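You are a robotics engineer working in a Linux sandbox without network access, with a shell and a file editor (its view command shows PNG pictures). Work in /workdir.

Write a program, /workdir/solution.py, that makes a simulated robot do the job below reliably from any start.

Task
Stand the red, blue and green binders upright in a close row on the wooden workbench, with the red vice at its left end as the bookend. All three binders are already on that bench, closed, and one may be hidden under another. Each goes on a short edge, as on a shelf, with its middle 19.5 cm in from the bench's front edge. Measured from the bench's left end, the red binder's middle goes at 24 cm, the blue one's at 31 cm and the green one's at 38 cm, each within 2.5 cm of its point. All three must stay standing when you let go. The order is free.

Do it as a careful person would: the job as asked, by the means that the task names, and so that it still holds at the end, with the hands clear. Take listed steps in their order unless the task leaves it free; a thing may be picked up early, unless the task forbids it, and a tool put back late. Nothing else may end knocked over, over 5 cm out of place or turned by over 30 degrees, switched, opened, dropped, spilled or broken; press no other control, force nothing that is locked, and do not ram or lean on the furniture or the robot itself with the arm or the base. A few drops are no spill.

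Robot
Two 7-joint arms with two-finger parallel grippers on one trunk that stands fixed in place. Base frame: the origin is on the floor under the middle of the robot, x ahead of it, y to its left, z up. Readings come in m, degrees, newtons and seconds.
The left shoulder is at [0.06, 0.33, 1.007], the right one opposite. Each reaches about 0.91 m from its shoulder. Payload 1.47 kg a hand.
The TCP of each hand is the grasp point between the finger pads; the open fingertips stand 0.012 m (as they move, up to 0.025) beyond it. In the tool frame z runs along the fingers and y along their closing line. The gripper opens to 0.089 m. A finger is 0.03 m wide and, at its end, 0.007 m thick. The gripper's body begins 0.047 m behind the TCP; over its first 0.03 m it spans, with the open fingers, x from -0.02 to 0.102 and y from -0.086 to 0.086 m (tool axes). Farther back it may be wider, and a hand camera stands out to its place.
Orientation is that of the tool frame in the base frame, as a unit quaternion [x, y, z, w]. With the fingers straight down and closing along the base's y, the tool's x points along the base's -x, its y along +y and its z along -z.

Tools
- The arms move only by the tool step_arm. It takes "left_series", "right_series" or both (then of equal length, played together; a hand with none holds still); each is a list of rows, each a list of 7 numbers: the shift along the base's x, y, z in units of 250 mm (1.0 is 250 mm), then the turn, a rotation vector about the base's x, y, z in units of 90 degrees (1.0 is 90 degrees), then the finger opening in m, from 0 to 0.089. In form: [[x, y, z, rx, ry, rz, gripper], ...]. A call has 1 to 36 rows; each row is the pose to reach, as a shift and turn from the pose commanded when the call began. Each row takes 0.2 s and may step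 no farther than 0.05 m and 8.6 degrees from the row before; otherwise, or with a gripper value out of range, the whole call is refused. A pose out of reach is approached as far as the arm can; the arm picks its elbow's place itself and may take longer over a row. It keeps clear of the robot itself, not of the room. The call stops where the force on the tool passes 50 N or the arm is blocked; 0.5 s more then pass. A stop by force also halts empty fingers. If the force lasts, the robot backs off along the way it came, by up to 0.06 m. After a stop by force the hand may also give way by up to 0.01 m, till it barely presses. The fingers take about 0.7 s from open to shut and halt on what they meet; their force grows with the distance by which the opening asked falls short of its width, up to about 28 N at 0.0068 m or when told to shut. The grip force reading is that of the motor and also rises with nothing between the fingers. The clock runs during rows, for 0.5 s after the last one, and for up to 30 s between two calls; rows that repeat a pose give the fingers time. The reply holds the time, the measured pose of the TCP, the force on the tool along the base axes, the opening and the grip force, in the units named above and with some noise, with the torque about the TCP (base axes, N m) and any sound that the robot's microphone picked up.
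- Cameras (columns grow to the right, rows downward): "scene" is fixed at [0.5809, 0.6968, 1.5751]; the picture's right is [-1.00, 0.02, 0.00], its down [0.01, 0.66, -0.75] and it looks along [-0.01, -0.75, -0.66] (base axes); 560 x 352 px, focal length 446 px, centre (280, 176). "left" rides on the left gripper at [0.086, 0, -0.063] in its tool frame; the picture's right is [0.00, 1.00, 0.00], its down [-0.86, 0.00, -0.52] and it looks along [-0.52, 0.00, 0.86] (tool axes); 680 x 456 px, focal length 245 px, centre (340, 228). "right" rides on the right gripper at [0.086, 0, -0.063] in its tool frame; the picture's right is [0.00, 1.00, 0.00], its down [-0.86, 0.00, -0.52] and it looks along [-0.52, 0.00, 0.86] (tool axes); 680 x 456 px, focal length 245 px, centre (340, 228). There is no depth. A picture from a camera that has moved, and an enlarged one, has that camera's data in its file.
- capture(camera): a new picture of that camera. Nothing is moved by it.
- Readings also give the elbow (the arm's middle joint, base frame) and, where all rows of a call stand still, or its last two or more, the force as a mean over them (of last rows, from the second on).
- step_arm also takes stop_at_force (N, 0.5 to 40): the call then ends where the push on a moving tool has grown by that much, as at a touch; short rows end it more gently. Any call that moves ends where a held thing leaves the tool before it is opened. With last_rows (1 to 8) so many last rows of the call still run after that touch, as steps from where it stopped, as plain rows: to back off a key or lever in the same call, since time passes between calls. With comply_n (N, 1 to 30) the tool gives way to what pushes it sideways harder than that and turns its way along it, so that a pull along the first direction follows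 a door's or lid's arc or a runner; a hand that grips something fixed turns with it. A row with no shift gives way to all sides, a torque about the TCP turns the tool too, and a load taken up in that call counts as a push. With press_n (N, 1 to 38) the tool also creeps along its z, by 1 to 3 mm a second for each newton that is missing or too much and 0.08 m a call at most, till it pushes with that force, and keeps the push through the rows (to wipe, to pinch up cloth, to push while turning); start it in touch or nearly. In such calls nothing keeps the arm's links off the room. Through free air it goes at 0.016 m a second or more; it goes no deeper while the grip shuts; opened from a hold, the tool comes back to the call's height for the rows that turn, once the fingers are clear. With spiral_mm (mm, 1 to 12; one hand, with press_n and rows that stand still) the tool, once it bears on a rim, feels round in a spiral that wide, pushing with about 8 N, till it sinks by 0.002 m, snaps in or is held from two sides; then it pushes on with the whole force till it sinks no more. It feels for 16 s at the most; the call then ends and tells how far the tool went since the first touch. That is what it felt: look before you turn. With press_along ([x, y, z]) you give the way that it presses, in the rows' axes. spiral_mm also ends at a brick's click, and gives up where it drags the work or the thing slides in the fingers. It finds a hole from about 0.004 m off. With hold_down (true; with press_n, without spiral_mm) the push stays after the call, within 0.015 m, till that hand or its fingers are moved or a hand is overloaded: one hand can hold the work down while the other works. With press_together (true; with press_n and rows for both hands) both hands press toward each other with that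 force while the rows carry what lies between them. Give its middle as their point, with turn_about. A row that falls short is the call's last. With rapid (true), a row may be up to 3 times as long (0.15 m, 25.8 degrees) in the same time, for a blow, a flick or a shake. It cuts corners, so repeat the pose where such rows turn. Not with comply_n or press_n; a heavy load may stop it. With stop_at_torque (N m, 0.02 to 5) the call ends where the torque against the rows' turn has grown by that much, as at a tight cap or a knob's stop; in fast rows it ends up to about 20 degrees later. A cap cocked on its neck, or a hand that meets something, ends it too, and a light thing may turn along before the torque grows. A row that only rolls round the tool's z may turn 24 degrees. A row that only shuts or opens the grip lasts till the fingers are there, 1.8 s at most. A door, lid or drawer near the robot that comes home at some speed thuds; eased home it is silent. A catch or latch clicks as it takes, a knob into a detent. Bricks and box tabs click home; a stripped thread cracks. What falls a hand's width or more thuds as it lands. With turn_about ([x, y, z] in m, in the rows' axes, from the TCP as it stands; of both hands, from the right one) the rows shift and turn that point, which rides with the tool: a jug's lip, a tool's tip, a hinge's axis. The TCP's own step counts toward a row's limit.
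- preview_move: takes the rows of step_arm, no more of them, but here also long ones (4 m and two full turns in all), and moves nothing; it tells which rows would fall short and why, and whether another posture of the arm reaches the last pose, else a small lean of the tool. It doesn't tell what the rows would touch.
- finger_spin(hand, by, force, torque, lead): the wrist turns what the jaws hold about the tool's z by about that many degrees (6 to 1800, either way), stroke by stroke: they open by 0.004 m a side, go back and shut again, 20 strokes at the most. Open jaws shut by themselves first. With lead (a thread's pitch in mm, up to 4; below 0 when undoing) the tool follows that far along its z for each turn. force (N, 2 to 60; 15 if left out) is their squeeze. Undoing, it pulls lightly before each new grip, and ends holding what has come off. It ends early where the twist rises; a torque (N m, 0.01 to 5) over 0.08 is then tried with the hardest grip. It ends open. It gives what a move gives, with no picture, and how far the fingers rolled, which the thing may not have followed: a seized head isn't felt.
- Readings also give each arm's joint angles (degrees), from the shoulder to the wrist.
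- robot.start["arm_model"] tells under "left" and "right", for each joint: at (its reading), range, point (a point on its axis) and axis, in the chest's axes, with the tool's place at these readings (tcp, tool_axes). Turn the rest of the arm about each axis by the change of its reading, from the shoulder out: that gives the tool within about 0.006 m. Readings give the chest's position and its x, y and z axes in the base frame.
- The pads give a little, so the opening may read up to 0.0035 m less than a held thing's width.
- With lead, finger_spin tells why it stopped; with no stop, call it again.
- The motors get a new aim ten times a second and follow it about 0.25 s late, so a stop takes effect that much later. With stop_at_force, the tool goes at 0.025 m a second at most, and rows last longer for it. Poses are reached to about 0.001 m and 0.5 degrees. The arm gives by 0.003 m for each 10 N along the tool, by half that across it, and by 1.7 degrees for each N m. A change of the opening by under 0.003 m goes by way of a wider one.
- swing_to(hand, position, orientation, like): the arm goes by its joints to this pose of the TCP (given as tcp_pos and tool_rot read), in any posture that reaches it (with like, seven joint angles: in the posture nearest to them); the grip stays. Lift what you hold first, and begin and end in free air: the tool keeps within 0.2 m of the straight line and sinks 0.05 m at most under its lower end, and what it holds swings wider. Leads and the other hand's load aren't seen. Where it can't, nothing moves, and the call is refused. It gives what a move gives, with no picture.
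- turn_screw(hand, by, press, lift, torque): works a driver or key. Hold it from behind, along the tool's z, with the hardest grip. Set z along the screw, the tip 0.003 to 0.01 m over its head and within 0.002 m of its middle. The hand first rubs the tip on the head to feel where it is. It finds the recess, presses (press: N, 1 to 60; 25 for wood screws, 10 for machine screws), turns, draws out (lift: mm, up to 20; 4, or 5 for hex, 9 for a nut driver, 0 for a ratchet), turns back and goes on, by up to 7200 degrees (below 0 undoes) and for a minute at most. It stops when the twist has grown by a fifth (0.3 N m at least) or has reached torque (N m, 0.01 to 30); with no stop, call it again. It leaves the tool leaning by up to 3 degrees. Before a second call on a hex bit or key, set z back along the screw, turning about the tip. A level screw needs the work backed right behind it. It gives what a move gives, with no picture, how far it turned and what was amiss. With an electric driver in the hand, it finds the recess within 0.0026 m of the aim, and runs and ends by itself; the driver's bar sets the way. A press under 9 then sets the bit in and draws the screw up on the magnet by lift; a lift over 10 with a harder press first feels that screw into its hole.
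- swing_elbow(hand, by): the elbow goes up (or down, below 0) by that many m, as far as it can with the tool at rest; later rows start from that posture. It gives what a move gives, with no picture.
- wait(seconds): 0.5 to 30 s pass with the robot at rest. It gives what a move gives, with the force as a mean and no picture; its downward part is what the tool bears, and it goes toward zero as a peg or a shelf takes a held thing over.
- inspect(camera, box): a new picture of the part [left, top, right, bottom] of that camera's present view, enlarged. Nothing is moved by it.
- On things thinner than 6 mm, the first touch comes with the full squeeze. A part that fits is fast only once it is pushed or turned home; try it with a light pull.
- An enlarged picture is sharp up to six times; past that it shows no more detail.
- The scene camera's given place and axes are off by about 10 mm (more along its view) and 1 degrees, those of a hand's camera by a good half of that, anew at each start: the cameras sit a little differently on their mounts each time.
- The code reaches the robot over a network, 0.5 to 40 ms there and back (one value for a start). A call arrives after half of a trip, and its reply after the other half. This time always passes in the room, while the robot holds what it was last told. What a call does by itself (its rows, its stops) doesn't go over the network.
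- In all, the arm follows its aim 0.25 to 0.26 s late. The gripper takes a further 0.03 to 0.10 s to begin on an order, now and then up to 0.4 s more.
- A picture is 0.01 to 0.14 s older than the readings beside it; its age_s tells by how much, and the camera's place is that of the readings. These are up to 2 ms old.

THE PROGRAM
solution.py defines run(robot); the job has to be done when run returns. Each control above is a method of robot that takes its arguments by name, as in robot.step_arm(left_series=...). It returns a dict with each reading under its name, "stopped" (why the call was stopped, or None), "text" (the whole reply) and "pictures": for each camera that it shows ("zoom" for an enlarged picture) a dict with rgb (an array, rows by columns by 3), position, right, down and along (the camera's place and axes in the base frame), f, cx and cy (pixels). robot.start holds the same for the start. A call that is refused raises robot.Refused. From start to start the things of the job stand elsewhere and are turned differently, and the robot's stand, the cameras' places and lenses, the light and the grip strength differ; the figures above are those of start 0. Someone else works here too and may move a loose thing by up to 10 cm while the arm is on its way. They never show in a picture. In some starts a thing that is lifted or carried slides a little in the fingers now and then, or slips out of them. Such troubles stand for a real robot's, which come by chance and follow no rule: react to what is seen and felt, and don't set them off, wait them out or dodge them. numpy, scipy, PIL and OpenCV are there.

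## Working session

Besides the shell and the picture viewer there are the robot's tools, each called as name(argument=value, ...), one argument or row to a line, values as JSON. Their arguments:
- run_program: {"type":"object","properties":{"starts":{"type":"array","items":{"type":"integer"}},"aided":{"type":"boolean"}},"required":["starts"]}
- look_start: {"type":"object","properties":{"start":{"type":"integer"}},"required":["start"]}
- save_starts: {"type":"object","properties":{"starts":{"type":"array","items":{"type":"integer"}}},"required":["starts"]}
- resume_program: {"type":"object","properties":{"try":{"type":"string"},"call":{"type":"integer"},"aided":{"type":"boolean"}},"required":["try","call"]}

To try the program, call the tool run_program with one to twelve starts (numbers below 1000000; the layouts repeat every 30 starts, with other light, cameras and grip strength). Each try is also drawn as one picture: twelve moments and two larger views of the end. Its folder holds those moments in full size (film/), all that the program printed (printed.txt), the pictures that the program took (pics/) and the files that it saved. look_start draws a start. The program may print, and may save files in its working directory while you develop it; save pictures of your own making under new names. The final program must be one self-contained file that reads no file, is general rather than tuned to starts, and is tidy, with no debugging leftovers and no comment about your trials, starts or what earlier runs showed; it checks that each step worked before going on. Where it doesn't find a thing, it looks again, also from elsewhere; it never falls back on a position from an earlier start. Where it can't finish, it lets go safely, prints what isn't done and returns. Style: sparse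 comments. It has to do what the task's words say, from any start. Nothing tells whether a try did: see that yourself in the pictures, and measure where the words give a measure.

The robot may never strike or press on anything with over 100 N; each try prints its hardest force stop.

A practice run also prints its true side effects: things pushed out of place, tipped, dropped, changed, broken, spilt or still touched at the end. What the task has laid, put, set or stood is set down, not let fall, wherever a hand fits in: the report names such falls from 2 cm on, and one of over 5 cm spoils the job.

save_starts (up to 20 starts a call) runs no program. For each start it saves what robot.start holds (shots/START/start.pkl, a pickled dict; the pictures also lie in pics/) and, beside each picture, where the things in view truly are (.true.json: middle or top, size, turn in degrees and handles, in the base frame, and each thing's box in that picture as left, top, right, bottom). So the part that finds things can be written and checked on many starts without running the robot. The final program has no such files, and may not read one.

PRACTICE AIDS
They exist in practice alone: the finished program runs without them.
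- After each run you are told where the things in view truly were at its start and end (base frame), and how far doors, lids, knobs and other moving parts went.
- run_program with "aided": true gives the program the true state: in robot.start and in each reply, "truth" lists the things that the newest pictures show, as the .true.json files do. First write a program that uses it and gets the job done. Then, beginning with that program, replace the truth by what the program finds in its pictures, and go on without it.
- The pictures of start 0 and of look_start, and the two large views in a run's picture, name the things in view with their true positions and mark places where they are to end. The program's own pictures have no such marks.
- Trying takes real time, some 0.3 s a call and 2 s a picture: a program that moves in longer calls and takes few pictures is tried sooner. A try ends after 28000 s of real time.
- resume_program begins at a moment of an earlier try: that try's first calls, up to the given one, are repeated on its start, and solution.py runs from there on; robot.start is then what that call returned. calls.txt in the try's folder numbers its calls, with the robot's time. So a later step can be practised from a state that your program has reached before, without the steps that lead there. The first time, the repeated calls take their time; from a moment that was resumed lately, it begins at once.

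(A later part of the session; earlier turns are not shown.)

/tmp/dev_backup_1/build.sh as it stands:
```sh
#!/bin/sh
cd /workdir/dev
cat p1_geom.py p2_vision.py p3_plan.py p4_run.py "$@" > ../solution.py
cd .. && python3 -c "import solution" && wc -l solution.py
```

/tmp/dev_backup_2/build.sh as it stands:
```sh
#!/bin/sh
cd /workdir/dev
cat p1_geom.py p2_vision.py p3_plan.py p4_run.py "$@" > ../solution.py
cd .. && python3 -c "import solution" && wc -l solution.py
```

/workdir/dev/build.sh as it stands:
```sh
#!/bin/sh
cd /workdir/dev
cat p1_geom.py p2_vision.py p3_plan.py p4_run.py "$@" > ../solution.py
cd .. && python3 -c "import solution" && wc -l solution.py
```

```bash
cd /workdir; cat dev/p1_geom.py dev/p2_vision.py
```

```text
"""Stand the red, blue and green binders in a row beside the vice.

Poses are 4x4 matrices in the bench frame: its origin is the front left corner of the bench top,
x points into the bench, y to the left and z up. A binder's x runs from its open edge to its spine,
its y from foot to head, and its z through the covers.
"""
import itertools
from collections import Counter
from dataclasses import dataclass

import cv2
import numpy as np
from numpy.linalg import inv, norm
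from scipy.ndimage import map_coordinates
from scipy.optimize import least_squares
from scipy.spatial.transform import Rotation

X, Y, Z = np.eye(3)
HANDS = ("left", "right")
PLACES = {"red": (0.195, -0.24), "blue": (0.195, -0.31), "green": (0.195, -0.38)}
HALF = np.array([0.115, 0.145, 0.025])
BENCH_HEIGHT, BENCH_DEPTH, BENCH_LENGTH = 0.9, 0.65, 1.5


# ---------------------------------------------------------------- geometry

def pose(rotation=np.eye(3), position=(0, 0, 0)):
    T = np.eye(4)
    T[:3, :3], T[:3, 3] = rotation, position
    return T


def shift(x, y=None, z=None):
    return pose(position=x if y is None else (x, y, z))


def turn(axis, degrees):
    return pose(Rotation.from_rotvec(np.radians(degrees) * np.asarray(axis)).as_matrix())


def nudge(six):
    return pose(Rotation.from_rotvec(six[3:]).as_matrix(), six[:3])


def planar(three):
    return nudge([*three[:2], 0, 0, 0, three[2]])


def nudged(T, six):
    """T shifted, and turned about its own origin, along the frame's axes."""
    return pose(nudge(six)[:3, :3] @ T[:3, :3], T[:3, 3] + six[:3])


def apply(T, points):
    return points @ T[:3, :3].T + T[:3, 3]


def rotvec(A, B):
    return Rotation.from_matrix(B[:3, :3] @ A[:3, :3].T).as_rotvec()


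def distance(A, B):
    return norm(A[:3, 3] - B[:3, 3])


def angle(A, B):
    return np.degrees(norm(rotvec(A, B)))


def blend(A, B, share):
    rotation = Rotation.from_rotvec(share * rotvec(A, B)).as_matrix() @ A[:3, :3]
    return pose(rotation, A[:3, 3] + share * (B[:3, 3] - A[:3, 3]))


def densify(path, step, degrees):
    out = [path[0]]
    for A, B in zip(path, path[1:]):
        n = max(1, int(np.ceil(max(distance(A, B) / step, angle(A, B) / degrees))))
        out += [blend(A, B, k / n) for k in range(1, n + 1)]
    return out


def differs(A, B, metres, degrees):
    return distance(A, B) > metres or angle(A, B) > degrees


def grid(*ticks):
    return np.array(list(itertools.product(*ticks)), float)


def extent(T):
    """Half the size of a binder along the frame's axes."""
    return np.abs(T[..., :3, :3]) @ HALF


def underside(T):
    return T[2, 3] - extent(T)[2]


def resting(T, x, y, height):
    """The binder turned like T, over (x, y), with its lowest point at this height."""
    return pose(T[:3, :3], (x, y, height + extent(T)[2]))


def lean(T, axis):
    """Degrees between one of a binder's axes and the vertical."""
    return np.degrees(np.arccos(min(1.0, abs(T[2, axis]))))


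def levelled(T):
    """T turned the least that makes one of its axes vertical."""
    k = np.argmax(np.abs(T[2, :3]))
    axis = np.cross(T[:3, k] * np.sign(T[2, k]), Z)
    return pose(turn(axis / max(norm(axis), 1e-12), lean(T, k))[:3, :3] @ T[:3, :3], T[:3, 3])


def is_level(T):
    return angle(T, levelled(T)) < 6


class Box:
    def __init__(self, T, half=HALF):
        self.T, self.inverse, self.half = T, inv(T), np.asarray(half)

    @classmethod
    def between(cls, low, high):
        low, high = np.array(low), np.array(high)
        return cls(shift((low + high) / 2), (high - low) / 2)

    def corners(self):
        return apply(self.T, grid(*[(-1, 1)] * 3) * self.half)

    def clearance(self, points):
        out = np.abs(apply(self.inverse, points)) - self.half
        return norm(np.maximum(out, 0), axis=-1) + np.minimum(out.max(axis=-1), 0)

    def hides(self, eye, points):
        start = apply(self.inverse, eye)
        ray = apply(self.inverse, points) - start
        ray[np.abs(ray) < 1e-9] = 1e-9
        a, b = (-self.half - start) / ray, (self.half - start) / ray
        enter, leave = np.minimum(a, b).max(axis=-1), np.maximum(a, b).min(axis=-1)
        return (enter < leave) & (enter < 0.99) & (leave > 0)


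BENCH = Box.between((0, -BENCH_LENGTH, -0.3), (BENCH_DEPTH, 0, 0))
VICE = Box.between((-0.09, -0.168, 0), (0.125, -0.01, 0.125))
BINS = Box.between((0.38, -0.55, 0), (BENCH_DEPTH, 0, 0.16))

SKIN = grid(*[np.linspace(-h, h, 1 + round(h / 0.0125)) for h in HALF])
SKIN = SKIN[np.isclose(np.abs(SKIN), HALF).any(axis=1)]


def gap(points, poses, boxes):
    """The least distance from the points, carried through the poses, to any box."""
    cloud = np.concatenate([apply(T, points) for T in poses])
    return min((box.clearance(cloud).min() for box in boxes), default=np.inf)

# ---------------------------------------------------------------- pictures

GREY, DARK, WOOD, RED, BLUE, GREEN, UNSEEN = range(7)
LABELS = {"wood": WOOD, "red": RED, "blue": BLUE, "green": GREEN}
CONTRAST = {"wood": (1, 0, -1.15), "red": (1, -1.5, 0), "blue": (-1.5, 0, 1), "green": (-0.75, 1, -0.75)}
FACES = [(axis, side) for axis in range(3) for side in (-1, 1)]
PAGES = [(0, -1), (1, 1)]
COVER = 4 * HALF[0] * HALF[1]
FLIPS = [np.eye(4), turn(X, 180), turn(Y, 180), turn(Z, 180)]


def face_samples(spacing):
    points, normals, areas, pages = [], [], [], []
    for axis, side in FACES:
        counts = [1 if k == axis else max(2, round(2 * HALF[k] / spacing)) for k in range(3)]
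        ticks = [[side * HALF[k]] if k == axis else ((np.arange(n) + 0.5) * 2 / n - 1) * HALF[k]
                 for k, n in enumerate(counts)]
        face = list(grid(*ticks))
        points += face
        normals += [side * np.eye(3)[axis]] * len(face)
        areas += [4 * HALF.prod() / HALF[axis] / len(face)] * len(face)
        pages += [(axis, side) in PAGES] * len(face)
    return np.array(points), np.array(normals), np.array(areas), np.array(pages)


COARSE, FINE = face_samples(0.045), face_samples(0.012)


class Camera:
    """What is learnt about a hand camera: the error of its mount, and the gains that undo its colour cast."""

    def __init__(self, rgb):
        self.error = np.eye(4)
        colours = cv2.GaussianBlur(rgb, (0, 0), 1.5).reshape(-1, 3) + 4.0
        colours = colours[(colours[:, 1] > 50) & (colours.max(axis=1) < 250)]
        counts, ticks, _ = np.histogram2d(*np.log(colours[:, ::2] / colours[:, 1:2]).T, 140, [(-0.7, 0.7)] * 2)
        counts = cv2.GaussianBlur(counts, (0, 0), 3)
        # The grey floor and the wood make two peaks, a fixed step apart in red and blue.
        both = counts * np.roll(counts, (-17, 22), axis=(0, 1))
        red, blue = (ticks[k] + 0.005 for k in np.unravel_index(both.argmax(), both.shape))
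        self.gains = np.exp([-red, 0, -blue])


class View:
    def __init__(self, camera, picture):
        axes = Rotation.from_matrix(np.column_stack([picture[k] for k in ("right", "down", "along")]))
        self.camera, self.given = camera, pose(axes.as_matrix(), picture["position"])
        self.f, self.centre = picture["f"], np.array([picture["cx"], picture["cy"]]) - 0.5
        raw = cv2.GaussianBlur(np.float32(picture["rgb"]), (0, 0), 0.7)
        rgb, clipped = raw * np.float32(camera.gains), raw > 245
        self.contrast = {name: rgb @ np.float32(weights) for name, weights in CONTRAST.items()}
        r, g, b = np.moveaxis(rgb + 4, 2, 0)
        wood = np.where(clipped[..., 0], g > 1.08 * b, r > 1.27 * b) & ~clipped[..., 2]
        self.labels = np.select(
            [(r > 1.8 * g) & (r > 1.8 * b), (b > 1.35 * g) & (b > 1.8 * r), (g > 1.35 * r) & (g > 1.22 * b),
             r + g + b < 150, wood],
            [RED, BLUE, GREEN, DARK, WOOD], GREY)
        self.place(np.eye(4))

    def place(self, bench):
        self.T = inv(bench) @ self.given @ self.camera.error
        self.eye = self.T[:3, 3]

    def project(self, points):
        local = (points - self.eye) @ self.T[:3, :3]
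        return self.centre + self.f * local[..., :2] / np.maximum(local[..., 2:], 1e-3)

    def read(self, labels, pixels):
        col, row = np.moveaxis(np.rint(np.clip(pixels, -1, 9999)).astype(int), -1, 0)
        inside = (col >= 0) & (row >= 0) & (col < labels.shape[1]) & (row < labels.shape[0])
        return np.where(inside, labels[row * inside, col * inside], UNSEEN)

    def silhouette(self, box):
        outline = np.clip(self.project(box.corners()), -20000, 20000).astype(np.int32)
        return cv2.fillConvexPoly(np.zeros(self.labels.shape, np.uint8), cv2.convexHull(outline), 1) > 0

    def lookalikes(self, name):
        """Where the vice or the bins may have a binder's colour."""
        return (self.labels == LABELS[name]) & (self.silhouette(BINS) | (self.silhouette(VICE) & (name == "red")))

    def find_edge(self, name, at, normal, reach):
        """Where the named colour ends along the normals through these pixels, and whether it does."""
        steps = np.arange(-reach - 4, reach + 4.01, 0.5)
        line = at[:, None] + steps[:, None] * normal[:, None]
        labels = self.read(self.labels, line)
        own, seen = labels == LABELS[name], labels != UNSEEN
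        k = np.arange(8, len(steps) - 8)
        ends = (own[:, k] & own[:, k - 2] & own[:, k - 4] & ~own[:, k + 1] & ~own[:, k + 3] & ~own[:, k + 5]
                & seen[:, k + 8])
        best = k[np.argmin(np.where(ends, np.abs(steps[k]), np.inf), axis=1)]
        profile = map_coordinates(self.contrast[name], [line[..., 1], line[..., 0]], order=1, mode="nearest")
        window = best[:, None] + np.arange(-6, 7)
        fall = np.maximum(np.take_along_axis(-np.gradient(profile, axis=1), window, 1), 0) ** 3 + 1e-9
        offset = (fall * steps[window]).sum(axis=1) / fall.sum(axis=1)
        return at + offset[:, None] * normal, ends.any(axis=1)


class Edges:
    """Points on a thing's edges, paired with the places where the views show these edges."""

    def __init__(self):
        self.parts, self.expected = [], np.zeros(3)

    def add(self, view, name, labels, T, points, run, inward, reach, boxes):
        world, inward = apply(T, points), T[:3, :3] @ inward
        at = view.project(world)
        normal = (view.project(world + 0.002 * T[:3, run]) - at) @ np.array([[0, 1], [-1, 0]])
        normal /= np.maximum(norm(normal, axis=1, keepdims=True), 1e-9)
        scale = np.sum(normal * (at - view.project(world + 0.002 * inward)), axis=1, keepdims=True) / 0.002
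        normal *= np.where(scale < 0, -1, 1)
        # An edge can be found only where a few pixels of the face beside it show.
        strip = 5 / np.maximum(np.abs(scale), 1)
        visible = (strip[:, 0] < 0.04) & (view.read(view.labels, at) != UNSEEN)
        for box in boxes:
            visible &= ~box.hides(view.eye, world) & ~box.hides(view.eye, world + strip * inward)
        pixels, found = view.find_edge(name, at, normal, reach)
        self.expected[run] += np.sum(visible & (found | (view.read(labels, at + 3 * normal) != UNSEEN)))
        keep = found & visible
        if keep.sum() >= 2:
            self.parts.append((view, points[keep], pixels[keep], normal[keep], run))

    def misses(self, T):
        return np.concatenate([np.zeros(0)] + [np.sum((view.project(apply(T, points)) - pixels) * normals, axis=1)
                                               for view, points, pixels, normals, _ in self.parts])

    def met(self, T, pixels=1.2):
        """The share of edge points that lie where T puts them, along x or y, whichever is worse."""
        runs = np.array([run for _, points, _, _, run in self.parts for _ in points], int)
        hits = np.bincount(runs, np.abs(self.misses(T)) < pixels, 3)
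        return (hits / np.maximum(self.expected, 8))[:2].min()


def bench_edges(views, binders, reach):
    edges, boxes = Edges(), binders + [VICE, BINS]
    front, end = np.outer(np.arange(0.2, 1.4, 0.01), -Y), np.outer(np.arange(0.14, 0.4, 0.005), X)
    for view in views:
        # Seen from outside, the wood of the top runs on down the side of the slab.
        if view.eye[0] > -0.015:
            edges.add(view, "wood", view.labels, np.eye(4), front, 1, X, reach, boxes)
        if view.eye[1] < 0.015:
            edges.add(view, "wood", view.labels, np.eye(4), end, 0, -Y, reach, boxes)
    return edges


def find_bench(views):
    """The bench's rough pose in the base frame, or None."""
    cell = 0.005
    xs, ys = np.arange(0.2, 1.6, cell), np.arange(1.1, -1.6, -cell)
    plane = grid(xs, ys, [BENCH_HEIGHT]).reshape(len(xs), len(ys), 3)
    size = (round(BENCH_LENGTH / cell), round(BENCH_DEPTH / cell))
    best, bench = 0.1 / cell ** 2, None
    for view in views:
        view.place(np.eye(4))
    for yaw in np.arange(-10, 10.1, 0.5):
        labels = np.array([view.read(view.labels, view.project(apply(turn(Z, yaw), plane))) for view in views])
        votes = np.float32((labels == WOOD).sum(axis=0) - (labels == GREY).sum(axis=0))
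        total = cv2.boxFilter(votes, -1, size, anchor=(0, 0), normalize=False, borderType=cv2.BORDER_CONSTANT)
        if total.max() > best:
            best, corner = total.max(), plane[np.unravel_index(total.argmax(), total.shape)]
            bench = turn(Z, yaw) @ shift(corner)
    return bench


def best_of(rated):
    return max(rated, key=lambda entry: entry[0])[1] if rated else None


def labelled_like(T, like):
    return min((T @ flip for flip in FLIPS), key=lambda option: angle(option, like))


def at_rest(T):
    level, thickness = levelled(T), 2 * HALF[2]
    return resting(level, *T[:2, 3], thickness * max(0, round(underside(level) / thickness)))


class Search:
    """Looks for one binder: roughly by the areas of its colour, then exactly by its edges."""

    # Roll, pitch, height of the support and doubt about the roll.
    RESTING = [(0, 0, 0, 0), (0, 0, 0.05, 0), (0, 0, 0.1, 0), (90, 0, 0, 0), (0, 90, 0, 0)]
    LEANING = [(45, 0, 0, 25), (135, 0, 0, 25)]

    def __init__(self, views, colour, binders):
        self.views, self.colour = views, colour
        self.others = [Box(T) for other, T in binders.items() if other != colour]
        self.labels = [np.where(view.lookalikes(colour), UNSEEN, view.labels) for view in views]
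        self.random = np.random.default_rng(0)
        # What each label is worth on a cover, on any narrow side, and on the pages.
        self.worth = np.array([[-0.6, -0.2, -1.5, -0.6, -0.6, -0.6, 0],
                               [0.0, -0.2, -1.5, -0.6, -0.6, -0.6, 0],
                               [0.3, -0.2, -0.5, -0.6, -0.6, -0.6, 0]])
        self.worth[:, LABELS[colour]] = 1, 1, -1

    def score(self, poses, exact=False):
        """In covers seen squarely; `exact` tells the pages from the spine and foot."""
        points, normals, areas, pages = FINE if exact else COARSE
        kind = 2 * pages if exact else 1 * (normals[:, 2] == 0)
        axes = np.swapaxes(poses[:, :3, :3], 1, 2)
        points, normals = points @ axes + poses[:, None, :3, 3], normals @ axes
        total = np.zeros(len(poses))
        for view, labels in zip(self.views, self.labels):
            ray = view.eye - points
            weight = areas * np.sum(ray * normals, axis=-1) * 0.25 / norm(ray, axis=-1) ** 3
            which, sample = np.nonzero(weight > 0)
            facing = points[which, sample]
            worth = self.worth[kind[sample], view.read(labels, view.project(facing))]
            for box in self.others:
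                worth[box.hides(view.eye, facing)] = 0
            total += np.bincount(which, worth * weight[which, sample], len(poses))
        return total / COVER

    def spills(self, T):
        """Whether patches of the binder's colour run on beyond T."""
        area = 0
        for view, labels in zip(self.views, self.labels):
            core, whole = (view.silhouette(Box(T, HALF + margin)) for margin in (-0.005, 0.007))
            patches = cv2.connectedComponents(np.uint8(labels == LABELS[self.colour]))[1]
            beyond = np.isin(patches, np.unique(patches[core & (patches > 0)])) & ~whole
            area += beyond.sum() * (norm(T[:3, 3] - view.eye) / view.f) ** 2
        return area > 0.02 * COVER

    def climb(self, poses, rows, spread):
        rows = rows + self.random.normal(size=rows.shape) * spread
        for _ in range(9):
            best = rows[np.argsort(-self.score(poses(rows)))[:20]]
            spread = 0.68 * spread
            rows = np.vstack([best, np.repeat(best, 12, axis=0) + self.random.normal(size=(240, len(spread))) * spread])
        return poses(best[:1])[0]

    def guesses(self, ways):
        """The best-scoring pose for each way that a binder can lie."""
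        for roll, pitch, height, doubt in ways:
            def poses(rows):
                T = np.tile(np.eye(4), (len(rows), 1, 1))
                T[:, :3, :3] = Rotation.from_euler("ZYX", rows[:, 2:], degrees=True).as_matrix()
                T[:, :2, 3], T[:, 2, 3] = rows[:, :2], height + extent(T)[:, 2]
                return T

            level = height + extent(turn(Y, pitch) @ turn(X, roll))[2]
            spots = self.random.uniform((-0.15, -1.25, level), (0.45, -0.05, level), (20000, 3))
            votes = sum(view.read(labels, view.project(spots)) == LABELS[self.colour]
                        for view, labels in zip(self.views, self.labels))
            if votes.sum() >= 10:
                count = 1500 if doubt else 600
                seeds = spots[self.random.choice(len(spots), count, p=votes ** 2 / np.sum(votes ** 2)), :2]
                rows = np.column_stack([seeds, self.random.uniform(-90, 90, count), np.tile([pitch, roll], (count, 1))])
                yield self.climb(poses, rows, np.array([0.05, 0.05, 20, 0.25 * doubt, doubt]))

    def likeliest(self, *poses):
        """The best-scoring of the poses, each taken every way round."""
        options = np.array([T @ flip for T in poses for flip in FLIPS])
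        return options[np.argmax(self.score(options, True) - 1e-5 * np.array([angle(T, poses[0]) for T in options]))]

    def edges(self, T, reach):
        edges = Edges()
        for view, labels in zip(self.views, self.labels):
            eye = apply(inv(T), view.eye)
            facing = [(axis, side) for axis, side in FACES if side * eye[axis] > HALF[axis]]
            coloured = [face for face in facing if face not in PAGES]
            for (axis, side), (border, sign) in itertools.product(coloured, FACES):
                if border == axis or (border, sign) in coloured:
                    continue
                # The covers are rounded, and the pages begin a cover's thickness in.
                deep, short = (0.004, 0.001) if (border, sign) in facing else (0.0015, 0.0015)
                run = 3 - axis - border
                points = np.zeros((int(HALF[run] / 0.004), 3))
                points[:, axis], points[:, border] = side * (HALF[axis] - deep), sign * (HALF[border] - short)
                points[:, run] = np.linspace(0.007 - HALF[run], HALF[run] - 0.007, len(points))
                edges.add(view, self.colour, labels, T, points, run, -sign * np.eye(3)[border], reach,
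                          self.others + [VICE])
        return edges

    def fit(self, T, plane=None):
        """Fit to the edges, freely or keeping to the xy plane of a frame. Gives the pose and the share met."""
        axes = np.kron(np.eye(2), np.eye(3) if plane is None else plane[:3, :3])
        stiffness = (40, 40, 40, 8, 8, 8) if plane is None else (40, 40, 2000, 400, 400, 8)
        for reach in (9, 5, 3):
            edges, start = self.edges(T, reach), T

            def misses(x):
                return np.concatenate([edges.misses(nudged(start, axes @ x)), stiffness * x])

            T = nudged(start, axes @ least_squares(misses, np.zeros(6), loss="cauchy", f_scale=reach / 4,
                                                   x_scale=0.01).x)
        return T, edges.met(T)

    def settle(self, T):
        """The fitted pose near T: square on its support, unless the edges clearly say otherwise."""
        T = self.likeliest(T)
        best, met = T, -1
        for flip in FLIPS:
            if met < 0.85:
                square, share = self.fit(at_rest(T @ flip), np.eye(4))
                if share > met + 0.15:
                    best, met = at_rest(square), share
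        if met < 0.85 or not self.can_rest(best):
            loose, share = self.fit(best if is_level(T) else T)
            if (share > met + 0.15 or not self.can_rest(best)) and not is_level(loose) and self.can_rest(loose):
                return loose, share
        return best, met

    def can_rest(self, T):
        """It must not be inside another binder, and something, seen or not, must bear it."""
        if gap(SKIN, [T], self.others + [BENCH]) < -0.012:
            return False
        if not is_level(T):
            return underside(T) < 0.06 and gap(SKIN, [T], self.others + [VICE, BINS]) < 0.012
        below = (*T[:2, 3], underside(T) - HALF[2])
        return underside(T) < HALF[2] or len(self.others) < 2 or gap(np.zeros((1, 3)), [shift(below)], self.others) < 0.015

    def rough(self):
        """The pose of a binder that is at rest and in plain view, or None. The cameras may be a little off."""
        rated = []
        for T in self.guesses(self.RESTING):
            T = self.likeliest(T)
            if self.score(T[None], True)[0] > 0.2 * len(self.views):
                T = at_rest(self.fit(T, np.eye(4))[0])
                rated.append((self.score(T[None], True)[0] / len(self.views) + self.edges(T, 9).met(T, 4), T))
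        return best_of(rated)

    def locate(self, expected, thorough):
        """The binder's pose, or None where the views don't settle it."""
        found = []
        if expected is not None:
            T, met = self.settle(expected)
            if met > 0.5 and not self.spills(T):
                return T
            if not thorough and not self.spills(expected):
                return None
            found.append((T, met))
        found += [self.settle(T) for T in self.guesses(self.RESTING + self.LEANING)]
        rated = [(self.score(T[None], True)[0] + 0.2 * met + 0.03 * is_level(T), T) for T, met in found
                 if met > 0.4 and self.can_rest(T) and not self.spills(T)]
        return best_of(rated)

    def track(self, expected):
        """The pose of a held binder, which can only slide and pivot between the pads, or None."""
        def poses(rows):
            return np.array([expected @ planar(row) for row in rows])

        T, met = self.fit(self.likeliest(expected), expected)
        if met < 0.6 or self.spills(T):
            guess = self.climb(poses, np.zeros((400, 3)), np.array([0.025, 0.025, 0.25]))
            T, met = self.fit(self.likeliest(guess), expected)
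        if met < 0.6 or self.spills(T):
            return None
        slip = inv(expected) @ labelled_like(T, expected)
        return expected @ planar([*slip[:2, 3], rotvec(np.eye(4), slip)[2]])


def calibrate(views, cameras, bench, binders):
    """Fit the cameras' mounts, the bench and the binders together. Gives the bench, or None if it fits badly."""
    for reach in (14, 9, 5, 3, 3):
        for view in views:
            view.place(bench)
        rim, outlines = bench_edges(views, [Box(T) for T in binders.values()], reach), {}
        for colour, T in binders.items():
            search = Search(views, colour, binders)
            binders[colour] = search.likeliest(T)
            outlines[colour] = search.edges(binders[colour], reach)
        errors, start, poses = [camera.error for camera in cameras], bench, dict(binders)

        def misses(x):
            nonlocal bench
            bench = start @ planar(x[:3])
            for camera, error, six in zip(cameras, errors, x[3:15].reshape(2, 6)):
                camera.error = error @ nudge(six)
            for view in views:
                view.place(bench)
            for (colour, T), three in zip(poses.items(), x[15:].reshape(-1, 3)):
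                binders[colour] = nudged(T, [*three[:2], 0, 0, 0, three[2]])
            return np.concatenate([rim.misses(np.eye(4)), 30 * x] + [outlines[c].misses(binders[c]) for c in poses])

        misses(least_squares(misses, np.zeros(15 + 3 * len(poses)), loss="cauchy", f_scale=reach / 4,
                             x_scale=0.01, max_nfev=20).x)
    agreed = rim.met(np.eye(4)) > 0.35 and all(outlines[c].met(T) > 0.5 for c, T in binders.items())
    return bench if agreed else None
```

```bash
cd /workdir; cat dev/p3_plan.py
```

```text
# ---------------------------------------------------------------- plans

OPEN, NARROW, RELEASE = 0.089, 0.06, 0.008
OVERHANG, SKIM = 0.048, 0.002
TOUCHING, FREE = -0.0035, 0.003
LEVEL_HAND = pose(np.column_stack([Z, -Y, X]))
SIDE = {"left": 1, "right": -1}
# The outer binders go a little outward, to leave room for a finger.
AIMS = {colour: (x, y + wider) for (colour, (x, y)), wider in zip(PLACES.items(), (0.005, 0, -0.005))}


def hand_pose(position, yaw, pitch, roll):
    """With all angles zero the fingers point into the bench and the camera is on top."""
    return shift(position) @ turn(Z, yaw) @ turn(Y, pitch) @ turn(X, roll) @ LEVEL_HAND


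def lookout(eye, tilt=0, twist=0, rise=0):
    """The hand's pose that has its camera at `eye`, looking down."""
    return shift(eye) @ turn(X, tilt) @ turn(Z, twist) @ turn(Y, 58.8 - rise) @ LEVEL_HAND @ shift(-0.086, 0, 0.063)


POSTS = {"left": lookout((-0.05, -0.02, 0.53), -25, 0, 8), "right": lookout((-0.05, -0.88, 0.53), 25, 0, 8)}


def points_down(tool):
    return tool[2, 2] < -0.5


def route(hand, T):
    """From high up, where the wrist is well bent, to T by way of the air in front of the bench."""
    x, y, z = T[:3, 3]
    front, attitude = min(x, -0.08), pose(T[:3, :3])
    across = shift(front, -0.45 - 0.05 * SIDE[hand], 0.42) @ turn(Z, 15 * SIDE[hand])
    high = shift(front, y, 0.38) if points_down(T) else across
    return [high @ attitude, shift(front, y, min(z + 0.1, 0.3)) @ attitude, T]


def hand_skin(opening):
    inner, tip = opening / 2, 0.025 - 0.013 * (opening / OPEN) ** 3
    fingers = [grid((-0.015, 0.015), (-inner - thick, -inner, inner, inner + thick), [tip - back])
               for back, thick in ((0, 0.007), (0.012, 0.015), (0.026, 0.015), (0.04, 0.015), (0.05, 0.022))]
    body = grid(np.linspace(-0.02, 0.102, 5), np.linspace(-inner - 0.042, inner + 0.042, 7), (-0.047, -0.077))
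    wrist = grid((-0.045, 0, 0.045), (-0.06, 0, 0.06), np.linspace(-0.1, -0.3, 6))
    return np.concatenate(fingers + [body, wrist])


def is_clear(points, path, boxes, margin=TOUCHING):
    return gap(points, densify(path, 0.015, 5), boxes) > margin


def is_flat(T):
    return lean(T, 2) < 3


def is_standing(T):
    return lean(T, 1) < 3 and underside(T) < 0.01


def lies_on(upper, lower):
    """Whether one binder covers more than the rim of another."""
    inside = Box(shift(0, 0, 0.02) @ lower, HALF - (0.012, 0.012, 0))
    return is_flat(lower) and underside(upper) > lower[2, 3] and gap(SKIN, [upper], [inside]) < 0


def upright(x, y, height, pitch=0):
    """A binder on its foot just over (x, y, height), tipped about the back edge of that foot."""
    return shift(x + HALF[0], y, height + SKIM) @ turn(Y, pitch) @ shift(-HALF[0], 0, HALF[1]) @ turn(X, 90)


@dataclass
class Plan:
    colour: str
    hand: str
    manner: tuple
    opening: float
    entry: np.ndarray
    whole_way: list


@dataclass
class Carry(Plan):
    grasp: np.ndarray
    legs: list


@dataclass
class Push(Plan):
    poised: np.ndarray
    stroke: list
    direction: np.ndarray
    pressure: dict
    outcome: np.ndarray


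def back_off(tool):
    return tool @ shift(0, 0, -0.06)


def lift_off(tool, direction):
    clear = shift(0.006 * Z - 0.012 * direction) @ tool
    return [clear, shift(0.07 * Z) @ clear]


class Planner:
    """Proposes moves in which neither hand nor binder meets anything, the best first."""

    def __init__(self, binders, robot_y):
        self.binders, self.robot_y = binders, robot_y

    def obstacles(self, colour):
        return [BENCH, VICE, BINS] + [Box(T) for other, T in self.binders.items() if other != colour]

    def options(self, colour):
        T = self.binders[colour]
        covers = [other for other, upper in self.binders.items() if lies_on(upper, T)]
        for other in covers:
            yield from self.uncovering(colour, other)
        if not covers:
            yield from self.carries(colour)
            yield from self.pulls(colour)

    def tracks(self, colour, T):
        """Ways to the binder's place, as legs, each with whether the binder can stand at its end.

        The grip can't hold a binder level by its edge, so the binder skims its support as it rolls upright,
        and steps down from another binder tipped, with its weight nearer under the fingers.
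        """
        (x, y), (goal_x, goal_y) = T[:2, 3], AIMS[colour]
        height = 2 * HALF[2] * round(underside(T) / (2 * HALF[2]))
        pitch, lane = (25 if height > 0 else 0), max(x, 0.05)
        angles = Rotation.from_matrix(T[:3, :3]).as_euler("ZYX", degrees=True)
        for aside in (0, -0.04, 0.04, -0.09):
            raised = upright(x if pitch else lane, y + aside, height, pitch)
            roll = []
            for share in np.linspace(0, 1, 7):
                turned = angles + (np.array([0, pitch, 90]) - angles) * (share ** 2, share ** 2, share)
                centre = T[:2, 3] + share ** 2 * (raised[:2, 3] - T[:2, 3])
                roll.append(resting(pose(Rotation.from_euler("ZYX", turned, degrees=True).as_matrix()),
                                    *centre, height + SKIM))
            rolling = [(roll, True)] if is_standing(T) else [(roll[:3], False), (roll[3:5], False), (roll[5:], not pitch)]
            slide = [([upright(lane, goal_y, 0)], True), ([upright(goal_x, goal_y, 0)], True)]
            if not pitch:
                yield rolling + slide
                continue
            for landing in goal_y - np.array([0.09, 0.04, 0]):
                step = [upright(lane, landing, height, pitch), upright(lane, landing, 0, pitch)]
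                straighten = [upright(lane, landing, 0, share * pitch) for share in (0.5, 0)]
                yield rolling + [(step, False), (straighten, True)] + slide

    def carries(self, colour):
        actual, obstacles = self.binders[colour], self.obstacles(colour)
        # Relabel the binder so that x points away from the robot and y to the end that is to be on top.
        flip = max(FLIPS, key=lambda flip: 3 * np.sign((actual @ flip)[0, 0]) + 2 * (actual @ flip)[2, 1] + flip[1, 1])
        T = actual @ flip
        if T[0, 0] < 0.6:
            return
        tracks = (legs for legs in self.tracks(colour, T)
                  if is_clear(SKIN, [T] + [P for leg, _ in legs for P in leg], obstacles[1:]))
        # How far toward the top, and how slanted. The hand on the side of the foot has the easier roll.
        holds = [(0.07, 0), (0.07, -15)] if underside(T) > HALF[2] else [(0, 0), (0, -15), (0.03, -30), (0.07, -15)]
        hands = sorted(HANDS, key=lambda hand: SIDE[hand] * (T[1, 1] + T[1, 3] - self.robot_y))
        for legs, hand, (up, slant) in itertools.product(itertools.islice(tracks, 2), hands, holds):
            for grasp, opening in itertools.islice(self.grasps(hand, T, up, slant, obstacles), 1):
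                entry, carried = back_off(T @ grasp), [P @ grasp for leg, _ in legs for P in leg]
                coming, going = route(hand, entry) + [T @ grasp], route(hand, back_off(carried[-1]))[::-1]
                if (is_clear(hand_skin(2 * HALF[2]), carried, obstacles)
                        and is_clear(hand_skin(2 * HALF[2] + RELEASE), carried[-1:] + going, obstacles)):
                    yield Carry(colour, hand, (up, slant), opening, entry, coming + carried + going, flip @ grasp,
                                [([P @ flip for P in leg], steady) for leg, steady in legs])

    def grasps(self, hand, T, up, slant, obstacles):
        """Holds on the front edge, the deepest first. The fingertips alone will do to shift a standing binder."""
        bites = (0.021, 0.015, -0.012) if is_standing(T) else (0.021, 0.018, 0.015, 0.012)
        for bite, opening in itertools.product(bites, (OPEN, NARROW)):
            grasp = hand_pose((bite - HALF[0], up, 0), slant, 0, -90)
            coming = route(hand, back_off(T @ grasp)) + [T @ grasp]
            if (is_clear(hand_skin(2 * HALF[2]), [T @ grasp], obstacles, FREE)
                    and is_clear(hand_skin(opening), coming, obstacles + [Box(T)], FREE)):
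                yield grasp, opening

    def supports(self, colour, T):
        return [lower for other, lower in self.binders.items() if other != colour and lies_on(T, lower)]

    def pulls(self, colour):
        """Draw a flat binder forward till a finger fits under its edge."""
        T = self.binders[colour]
        ledge = min([0] + [Box(lower).corners()[:, 0].min() for lower in self.supports(colour, T)])
        k = np.argmax(np.abs(T[0, :2]))
        forward = -np.sign(T[0, k]) * T[:3, k]
        length = T[0, 3] + HALF[k] * forward[0] - ledge + OVERHANG
        if length > 0.002:
            length = max(length, 0.01)
            yield from self.pushes(colour, forward, length / -forward[0])
            yield from self.pushes(colour, -X, length)

    def uncovering(self, colour, cover):
        upper, lower = self.binders[cover], self.binders[colour]
        direction = Y * np.sign(upper[1, 3] - lower[1, 3])
        length = extent(upper)[1] + extent(lower)[1] - abs(upper[1, 3] - lower[1, 3])
        yield from self.pushes(cover, direction, length)

    def pushes(self, colour, direction, length):
        """Slide a flat binder with the open fingers: hooked down behind it, or else pressed on its cover."""
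        T, obstacles = self.binders[colour], self.obstacles(colour)
        moved = shift(length * direction) @ T
        below = self.supports(colour, moved)
        borne = underside(T) < HALF[2] or any(Box(P).clearance(moved[:3, 3] - 0.05 * Z) < -0.02 for P in below)
        balanced = np.mean([P[0, 3] for P in below + [moved]]) > 0.02
        if not (is_flat(T) and borne and balanced and is_clear(SKIN, [T, moved], obstacles[1:])):
            return
        k = np.argmax(np.abs(direction @ T[:3, :2]))
        back = -np.sign(direction @ T[:3, k]) * T[:3, k]
        hands = sorted(HANDS, key=lambda hand: SIDE[hand] * (self.robot_y - T[1, 3]))
        for (manner, pitch), hand in itertools.product((("hook", 65), ("hook", 55), ("drag", 60)), hands):
            if manner == "hook":
                poised = hand_pose(T[:3, 3] + (HALF[k] + 0.036) * back + 0.014 * Z,
                                   np.degrees(np.arctan2(back[1], back[0])), pitch, 0)
                stroke, pressure = [shift((0.012 + length) * direction) @ poised], {}
            else:
                poised = hand_pose(T[:3, 3] + 0.05 * Z, 0, pitch, 0)
                stroke = [poised] * 12 + [shift(length * direction) @ poised]
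                pressure = {"press_n": 22, "press_along": [0, 0, -1]}
            entry, leaving = shift(0.055 * Z) @ poised, lift_off(stroke[-1], direction)
            way = [poised, stroke[-1]] + leaving + route(hand, leaving[-1])[::-1]
            if is_clear(hand_skin(OPEN), route(hand, entry) + way, obstacles):
                # An arm that straightens fully can lock, so it must be able to reach a little farther.
                spare = shift(0.015 * X) @ entry
                yield Push(colour, hand, (manner, pitch), OPEN, entry, route(hand, spare) + way, poised, stroke,
                           direction, pressure, moved)
```

```bash
cd /workdir; cat dev/p4_run.py
```

```text
# ---------------------------------------------------------------- the robot

# Joint angles with the elbow up, for a hand that points down and for one that points ahead.
REACHING_DOWN, REACHING_AHEAD = [25, -10, -5, 80, -12, 87, 20], [35, -15, 15, 115, -95, 65, 50]


class Trouble(Exception):
    pass


class Rig:
    """The robot, addressed in the bench frame."""

    def __init__(self, robot):
        self.robot, self.reading = robot, robot.start
        self.bench, self.cameras = np.eye(4), {}
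        self.opening = dict.fromkeys(HANDS, OPEN)

    def tool(self, hand):
        rotation = Rotation.from_quat(self.reading[f"{hand}_tool_rot"]).as_matrix()
        return inv(self.bench) @ pose(rotation, self.reading[f"{hand}_tcp_pos"])

    def width(self, hand):
        return self.reading[f"{hand}_grip_width"]

    def load(self, hand):
        return -self.reading[f"{hand}_ft_force"][2]

    def holds(self, hand):
        return self.opening[hand] == 0 and -0.006 < self.width(hand) - 2 * HALF[2] < 0.02

    def series(self, hand, start, path):
        axes = self.bench[:3, :3]
        rows = [[*axes @ (T[:3, 3] - start[:3, 3]) / 0.25, *axes @ rotvec(start, T) / (np.pi / 2), self.opening[hand]]
                for T in path]
        return {f"{hand}_series": np.array(rows).tolist()}

    def can_follow(self, hand, path):
        start = self.tool(hand)
        try:
            return "fall short" not in self.robot.preview_move(**self.series(hand, start, path))["text"]
        except self.robot.Refused:
            return False

    def attempt(self, hand, path, step=0.03, degrees=6, hold=1, **options):
        """Move through the poses. Gives why the hand didn't get through, or None."""
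        poses = densify([self.tool(hand)] + path, step, degrees)
        poses += poses[-1:] * hold
        for k in range(0, len(poses) - 1, 36):
            self.reading = self.robot.step_arm(**self.series(hand, poses[k], poses[k + 1:k + 37]), **options)
            if self.reading["stopped"]:
                return self.reading["stopped"]
            if "out of reach" in self.reading["text"]:
                return f"the {hand} hand fell short"
        return None

    def move(self, hand, path, **options):
        fault = self.attempt(hand, path, **options)
        if fault:
            raise Trouble(fault)

    def grip(self, hand, opening):
        self.opening[hand] = opening
        self.attempt(hand, [self.tool(hand)], hold=2)

    def swing(self, hand, T):
        """To a pose high over the bench, with the elbow up where that is possible."""
        target, posture = self.bench @ T, REACHING_DOWN if points_down(T) else REACHING_AHEAD
        try:
            self.reading = self.robot.swing_to(hand=hand, position=target[:3, 3].tolist(), like=posture,
                                               orientation=Rotation.from_matrix(target[:3, :3]).as_quat().tolist())
        except self.robot.Refused:
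            self.attempt(hand, [T])

    def bring(self, hand, T):
        if differs(self.tool(hand), T, 0.01, 3):
            self.swing(hand, T)

    def view(self, hand):
        picture = self.robot.capture(camera=hand)["pictures"][hand]
        if hand not in self.cameras:
            self.cameras[hand] = Camera(picture["rgb"])
        view = View(self.cameras[hand], picture)
        view.place(self.bench)
        return view


# ---------------------------------------------------------------- the job

OTHER = {"left": "right", "right": "left"}
CLOSE_ENOUGH, ALLOWED = 0.016, 0.025


class Job:
    def __init__(self, robot):
        self.rig = Rig(robot)
        self.binders, self.seen = {}, set()
        self.failures, self.alarms = Counter(), Counter()

    def run(self):
        self.find_workplace()
        for _ in range(24):
            self.survey()
            plan = self.choose()
            if plan is None:
                return
            try:
                self.carry_out(plan)
            except Trouble as trouble:
                print(f"Trouble with the {plan.colour} binder: {trouble}")
                self.failures[plan.colour, plan.hand, plan.manner] += 1
            self.withdraw(plan.hand)
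        self.survey()

    def miss(self, colour):
        """How far a binder stands from its place; infinite unless it is seen standing in line."""
        T = self.binders.get(colour)
        if colour not in self.seen or not is_standing(T) or abs(T[1, 0]) > 0.12:
            return np.inf
        return norm(T[:2, 3] - PLACES[colour])

    # Looking

    def find_workplace(self):
        rig = self.rig
        for x, y, tilt in ((0.55, 0.3, 0), (0.5, 0.42, 15), (0.6, 0.22, 0)):
            rig.bench, rig.cameras, views = np.eye(4), {}, []
            for hand in HANDS:
                rig.swing(hand, lookout((x, y * SIDE[hand], 1.45), -tilt * SIDE[hand]))
                views.append(rig.view(hand))
            bench = find_bench(views)
            if bench is None:
                continue
            rig.bench, self.binders = bench, {}
            for view in views:
                view.place(bench)
            for hand, along in (("left", -0.2), ("right", -0.75)):
                for T in (lookout((0.01, along, 0.5), 0, 40), lookout((0.02, along, 0.47), -15 * SIDE[hand], -40)):
                    rig.attempt(hand, [T])
                    views.append(rig.view(hand))
                rig.attempt(hand, [POSTS[hand]])
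                views.append(rig.view(hand))
            for colour in PLACES:
                T = Search(views, colour, self.binders).rough()
                if T is not None:
                    self.binders[colour] = T
            bench = calibrate(views, list(rig.cameras.values()), bench, self.binders)
            if bench is not None:
                rig.bench = bench
                return
        raise Trouble("the bench's edges were not found")

    def refresh(self, views, thorough):
        """Update the binders from the views, the upper ones first. Gives the colours that the views settle."""
        settled, hidden = set(), [c for c in PLACES if c not in self.binders or self.is_covered(c)]
        for colour in sorted(PLACES, key=lambda c: (c in hidden, -self.binders.get(c, shift(-Z))[2, 3])):
            search = Search(views, colour, self.binders)
            beneath = [shift(0, 0, -2 * HALF[2]) @ T for T in self.unsupported(settled)]
            if thorough and colour in hidden and beneath:
                self.binders[colour] = search.likeliest(self.binders.get(colour, beneath[0]), *beneath)
            T = search.locate(self.binders.get(colour), thorough)
            if T is not None:
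                self.binders[colour] = T
                settled.add(colour)
        return settled

    def unsupported(self, colours):
        """Those of these binders that lie high on none of the others, and so hide one."""
        poses = [self.binders[colour] for colour in colours]
        return [T for T in poses if is_flat(T) and underside(T) > HALF[2] and not any(lies_on(T, P) for P in poses)]

    def is_covered(self, colour):
        return colour in self.binders and any(lies_on(T, self.binders[colour]) for T in self.binders.values())

    def survey(self):
        views = [self.rig.view(hand) for hand in HANDS]
        self.seen = self.refresh(views, thorough=True)
        for hand, eye, tilt in (("left", (0.0, -0.2, 0.5), -12), ("right", (0.0, -0.55, 0.5), 15)):
            if all(colour in self.seen or self.is_covered(colour) for colour in PLACES):
                return
            self.rig.attempt(hand, [lookout(eye, tilt, 0, 15)])
            views.append(self.rig.view(hand))
            self.rig.attempt(hand, [POSTS[hand]])
            self.seen = self.refresh(views, thorough=True)

    def track(self, plan, grasp):
        """The grasp as the free hand's camera shows it."""
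        if not self.rig.holds(plan.hand):
            raise Trouble("it is not between the fingers")
        tool = self.rig.tool(plan.hand)
        expected = tool @ inv(grasp)
        T = Search([self.rig.view(OTHER[plan.hand])], plan.colour, self.binders).track(expected)
        self.binders[plan.colour] = T if T is not None and differs(T, expected, 0.006, 2.5) else expected
        return inv(self.binders[plan.colour]) @ tool

    # Acting

    def choose(self):
        planner = Planner(self.binders, inv(self.rig.bench)[1, 3])
        for colour in PLACES:
            if colour in self.binders and self.miss(colour) > CLOSE_ENOUGH:
                for plan in planner.options(colour):
                    if (plan.colour in self.seen and self.failures[plan.colour, plan.hand, plan.manner] < 2
                            and self.get_ready(plan)):
                        return plan
        for hand in HANDS:
            self.rig.bring(hand, POSTS[hand])
        return None

    def get_ready(self, plan):
        """Bring the hand to where the plan begins. Gives whether the arm reaches all the rest from there."""
        self.rig.bring(OTHER[plan.hand], POSTS[OTHER[plan.hand]])
        self.rig.bring(plan.hand, plan.whole_way[0])
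        return self.rig.can_follow(plan.hand, plan.whole_way)

    def carry_out(self, plan):
        self.rig.opening[plan.hand] = plan.opening
        self.rig.move(plan.hand, route(plan.hand, plan.entry)[1:])
        before = dict(self.binders)
        self.refresh([self.rig.view(OTHER[plan.hand])], thorough=False)
        for colour, T in before.items():
            moved = colour in self.seen and differs(labelled_like(self.binders[colour], T), T, 0.015, 5)
            if moved and self.alarms[colour] < 3:
                print(f"The {colour} binder seems to have been moved; planning again.")
                self.alarms[colour] += 1
                return
        self.binders = before
        if isinstance(plan, Carry):
            self.carry(plan)
        else:
            self.push(plan)

    def push(self, plan):
        try:
            self.rig.move(plan.hand, [plan.poised], stop_at_force=4)
            self.rig.move(plan.hand, plan.stroke, step=0.005, **plan.pressure)
            self.binders[plan.colour] = plan.outcome
        finally:
            self.rig.attempt(plan.hand, lift_off(self.rig.tool(plan.hand), plan.direction), step=0.015)

    def carry(self, plan):
        try:
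            self.rig.move(plan.hand, [self.binders[plan.colour] @ plan.grasp], stop_at_force=5)
            self.rig.grip(plan.hand, 0)
            self.follow(plan)
        finally:
            self.let_go(plan.hand)

    def follow(self, plan):
        rig, hand = self.rig, plan.hand
        grasp, steady = self.track(plan, plan.grasp), True
        for leg, ends_steady in plan.legs:
            if steady:
                if differs(grasp, plan.grasp, 0.015, 8):
                    raise Trouble("it has shifted in the fingers")
                trail = [self.binders[plan.colour]]
            trail += leg
            try:
                rig.move(hand, [T @ grasp for T in leg], step=0.015, degrees=5, hold=2)
                grasp = self.track(plan, grasp)
                grasp = self.align(hand, leg[-1], grasp)
            except Trouble:
                if rig.holds(hand):
                    grasp = self.track(plan, grasp)
                    self.retrace(hand, trail, grasp)
                raise
            finally:
                self.binders[plan.colour] = rig.tool(hand) @ inv(grasp)
            steady = ends_steady

    def align(self, hand, T, grasp):
        """Bring the held binder exactly to T, easing it up where the hand presses it down. Gives the grasp."""
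        rig, uphill = self.rig, T[2, :3] * (1, 1, 0) / norm(T[2, :2]) ** 2
        for _ in range(4):
            if rig.load(hand) < 2.5:
                grasp = shift(uphill * max(0, rig.tool(hand)[2, 3] + SKIM - (T @ grasp)[2, 3])) @ grasp
            elif not differs(rig.tool(hand), T @ grasp, 0.002, 1):
                break
            rig.move(hand, [T @ grasp], step=0.01, degrees=3, hold=2)
        return grasp

    def retrace(self, hand, trail, grasp):
        """Take the binder back to where it last could be let go."""
        here, trail = self.rig.tool(hand), [T @ grasp for T in densify(trail, 0.015, 5)]
        reached = np.argmin([distance(T, here) + angle(T, here) / 300 for T in trail])
        self.rig.attempt(hand, trail[reached::-1], step=0.015, degrees=5, stop_at_force=12)

    def let_go(self, hand):
        rig = self.rig
        if rig.holds(hand):
            rig.attempt(hand, [shift(0, 0, -0.02) @ rig.tool(hand)], step=0.001, stop_at_force=4)
        if rig.opening[hand] == 0 and rig.width(hand) > 0.01:
            rig.grip(hand, min(OPEN, rig.width(hand) + RELEASE))
        if rig.load(hand) > 3:
            rig.grip(hand, OPEN)
        rig.attempt(hand, [back_off(rig.tool(hand))], step=0.015)

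    def withdraw(self, hand):
        rig = self.rig
        high, low, _ = route(hand, rig.tool(hand))
        if rig.tool(hand)[2, 3] < 0.36 and rig.attempt(hand, [low, high]):
            rig.attempt(hand, [pose(rig.tool(hand)[:3, :3], (-0.1, rig.tool(hand)[1, 3], 0.38))])
        rig.swing(hand, POSTS[hand])
        if differs(rig.tool(hand), POSTS[hand], 0.05, 10):
            raise Trouble(f"the {hand} hand could not be drawn back")
        rig.grip(hand, OPEN)


def run(robot):
    job = Job(robot)
    try:
        job.run()
    except (Trouble, robot.Refused) as trouble:
        print(f"Stopped: {trouble}")
    undone = [colour for colour in PLACES if job.miss(colour) > ALLOWED]
    for colour in undone:
        print(f"Not done: the {colour} binder is not seen standing in its place.")
    if not undone:
        print("All three binders stand in their places.")
```

```bash
cd /workdir; cat dev/dbg.py dev/harness.py dev/sl.sh dev/post.sh dev/rall.sh; ls runs | tail -12
```

```text
import pickle, time
np.set_printoptions(precision=3, suppress=True, linewidth=220)
def attitude(T):
    return Rotation.from_matrix((T @ inv(LEVEL_HAND))[:3, :3]).as_euler("ZYX", degrees=True)
def log(*a):
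    with open('log.txt', 'a') as f: print(*a, file=f)
def desc(T):
    return None if T is None else f"{(T[:3,3]*1000).round().astype(int)} {Rotation.from_matrix(T[:3,:3]).as_euler('ZYX',degrees=True).round().astype(int)}"
TRUTH = {}
def note(r):
    if 'truth' in r:
        for t in r['truth']:
            if t['name'] == 'fitting bench top': TRUTH['origin'] = np.array(t['top']) + (-0.325, 0.75, 0)
        TRUTH['b'] = [t for t in r['truth'] if 'binder' in t['name']]
def vs_truth(T):
    if 'origin' not in TRUTH or not TRUTH['b']: return ''
    e = min((T[:3, 3] - (np.array(t['centre']) - TRUTH['origin']) for t in TRUTH['b']), key=norm)
    return f"err {(e*1000).round().astype(int)}"
class Spy:
    def __init__(s, robot): s.r = robot; s.start = robot.start; s.Refused = robot.Refused; note(robot.start); s.n = 0; s.pics = []
    def __getattr__(s, name):
        def call(**kw):
            s.n += 1
            try: r = getattr(s.r, name)(**kw)
            except s.Refused as e:
                log(s.n, name, 'REFUSED', e); raise
            if name == 'capture': note(r); s.pics.append((kw['camera'], s.n))
            elif name == 'preview_move': log(s.n, '  preview', list(kw)[0], r['text'][:150])
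            else:
                h = kw.get('hand') or list(kw)[0].split('_')[0]
                T = inv(JOB[0].rig.bench) @ pose(Rotation.from_quat(r[h + '_tool_rot']).as_matrix(), r[h + '_tcp_pos'])
                extra = [k for k in r['text'].split('\n') if not k.startswith(('left_', 'right_', 't:', 'chest', 'stopped', 'left joints allow', 'right joints allow'))]
                log(s.n, ' ', name[:5], h[0], r['t'], (T[:3, 3] * 1000).round().astype(int), attitude(T).round().astype(int), 'F', r[h + '_ft_force'], 'w', r[h + '_grip_width'],
                    'q', np.round(r[h + '_joint angles']).astype(int), (r['stopped'] or '')[:70], extra or '')
            return r
        return call
JOB = []
_init = Job.__init__
def init(self, robot): JOB.append(self); _init(self, Spy(robot))
Job.__init__ = init
def wrap(cls, name, after):
    f = getattr(cls, name)
    def g(self, *a, **k):
        t = time.process_time(); r = f(self, *a, **k); after(self, a, r, time.process_time() - t); return r
    setattr(cls, name, g)
def _state(self):
    pickle.dump((self.rig.bench, {h: (c.error, c.gains) for h, c in self.rig.cameras.items()}), open('calib.pkl', 'wb'))
wrap(Job, 'find_workplace', lambda s, a, r, t: (_state(s), log('BENCH', desc(s.rig.bench), (s.rig.bench[:3, 3] - TRUTH.get('origin', 0)).round(4), round(t, 1))))
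wrap(Job, 'refresh', lambda s, a, r, t: log('REFRESH', len(a[0]), round(t, 1), ' | '.join(f"{c}{'' if c in r else '?'} {desc(T)} {vs_truth(T)}" for c, T in s.binders.items())))
wrap(Search, 'track', lambda s, a, r, t: log('TRACK', s.colour, 'exp', desc(a[0]), 'got', desc(r), '' if r is None else (vs_truth(r), round(s.fit(r, r)[1], 2)), round(t, 1)))
wrap(Job, 'choose', lambda s, a, r, t: log('PLAN', r and (type(r).__name__, r.colour, r.hand, r.manner, r.opening, getattr(r,'grasp',np.eye(4))[0,3].round(3)), round(t, 1)))

CALLS = []
_view = Rig.view
def view(self, hand):
    v = _view(self, hand); v.index = len(self.robot.pics) - 1; return v
Rig.view = view
_sinit = Search.__init__
def sinit(self, views, colour, binders): _sinit(self, views, colour, binders); self.B = dict(binders)
Search.__init__ = sinit
def record(kind):
    def f(s, a, r, t):
        CALLS.append((kind, [v.index for v in s.views], s.colour, s.B, a, r, [np.array(x['centre']) - TRUTH['origin'] for x in TRUTH['b']] if 'origin' in TRUTH else None))
        pickle.dump(CALLS, open('calls.pkl', 'wb'))
    return f
wrap(Search, 'track', record('track')); wrap(Search, 'locate', record('locate'))

def shove(job, colour, length, dy=0, opening=OPEN, z=None, hand='right'):
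    rig, T = job.rig, job.binders[colour]
    P = hand_pose((T[0, 3] - extent(T)[0] - 0.045, T[1, 3] + dy, T[2, 3] + 0.005 if z is None else z), 0, 10, 0)
    way = route(hand, P); rig.bring(hand, way[0]); rig.opening[hand] = opening
    rig.attempt(hand, way[1:]); rig.attempt(hand, [shift(0.045 - 0.018 + length, 0, 0) @ P], step=0.006)
    rig.attempt(hand, [P]); job.withdraw(hand)
def side(job, colour, direction, length):
    for plan in Planner(job.binders, inv(job.rig.bench)[1, 3]).pushes(colour, np.array(direction), length):
        if job.get_ready(plan):
            job.carry_out(plan); job.withdraw(plan.hand); return
    log('HARNESS no side plan')
SLIP, NOW = {}, []
_carry = Job.carry
def carry(self, plan): NOW.append(plan.colour); _carry(self, plan)
Job.carry = carry
_align = Job.align
def align(self, hand, T, grasp):
    grasp = _align(self, hand, T, grasp)
    colour = NOW[-1]
    SLIP['n', colour] = SLIP.get(('n', colour), 0) + 1
    if SLIP.get(colour) == SLIP['n', colour]:
        log('HARNESS slip', colour)
        rig = self.rig; rig.grip(hand, OPEN)
        rig.attempt(hand, [rig.tool(hand) @ shift(0, 0, -0.07)], step=0.02, hold=0); rig.grip(hand, 0)
        raise Trouble('harness slip')
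    return grasp
Job.align = align
_find = Job.find_workplace
def find(self):
    _find(self)
    todo = SCENARIOS.get(tuple(self.rig.robot.start['left_tcp_pos']))
    log('HARNESS', todo)
    if todo:
        self.survey(); job = self; before = dict(self.binders)
        exec(todo, globals(), {'job': self})
        log('HARNESS done')
Job.find_workplace = find
#!/bin/sh
for r in "$@"; do echo "== $r"; grep -v "^[0-9]* *step_\|^[0-9]* *swing\|every row" /workdir/runs/$r/log.txt | sed 's/np.float64//; s/  */ /g; s/\[ /[/g' | cut -c1-${W:-200}; done
for r in "$@"; do echo "== $r"; grep -B2 -A1 "^PLAN ('Carry" $r/log.txt | grep  "swing\|step_\|PLAN" | sed "s/  */ /g; s/\[ /[/g; s/F \[.*\] w [0-9.]*//; s/np.float64.*//; s/^[0-9]* //; s/'//g; s/.*  q/q/" | cut -c1-80 | paste - - -; grep "would fall\|REFUSED\|out of reach" $r/log.txt | cut -c25-150; done
#!/bin/bash
# replay many runs on two CPUs
cd /workdir; printf "%s\n" "$@" | OMP_NUM_THREADS=1 xargs -P2 -I{} sh -c 'python3 dev/replay.py {} > /tmp/rep_{} 2>&1'; for r in "$@"; do cut -c1-200 /tmp/rep_$r; done
025_start2
025_start3
025_start5
025_start8
026_start1
026_start2
026_start3
026_start4
026_start5
026_start6
026_start7
026_start8
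```

```bash
cd /workdir; dev/build.sh dbg.py
```

```text
1156 solution.py
```

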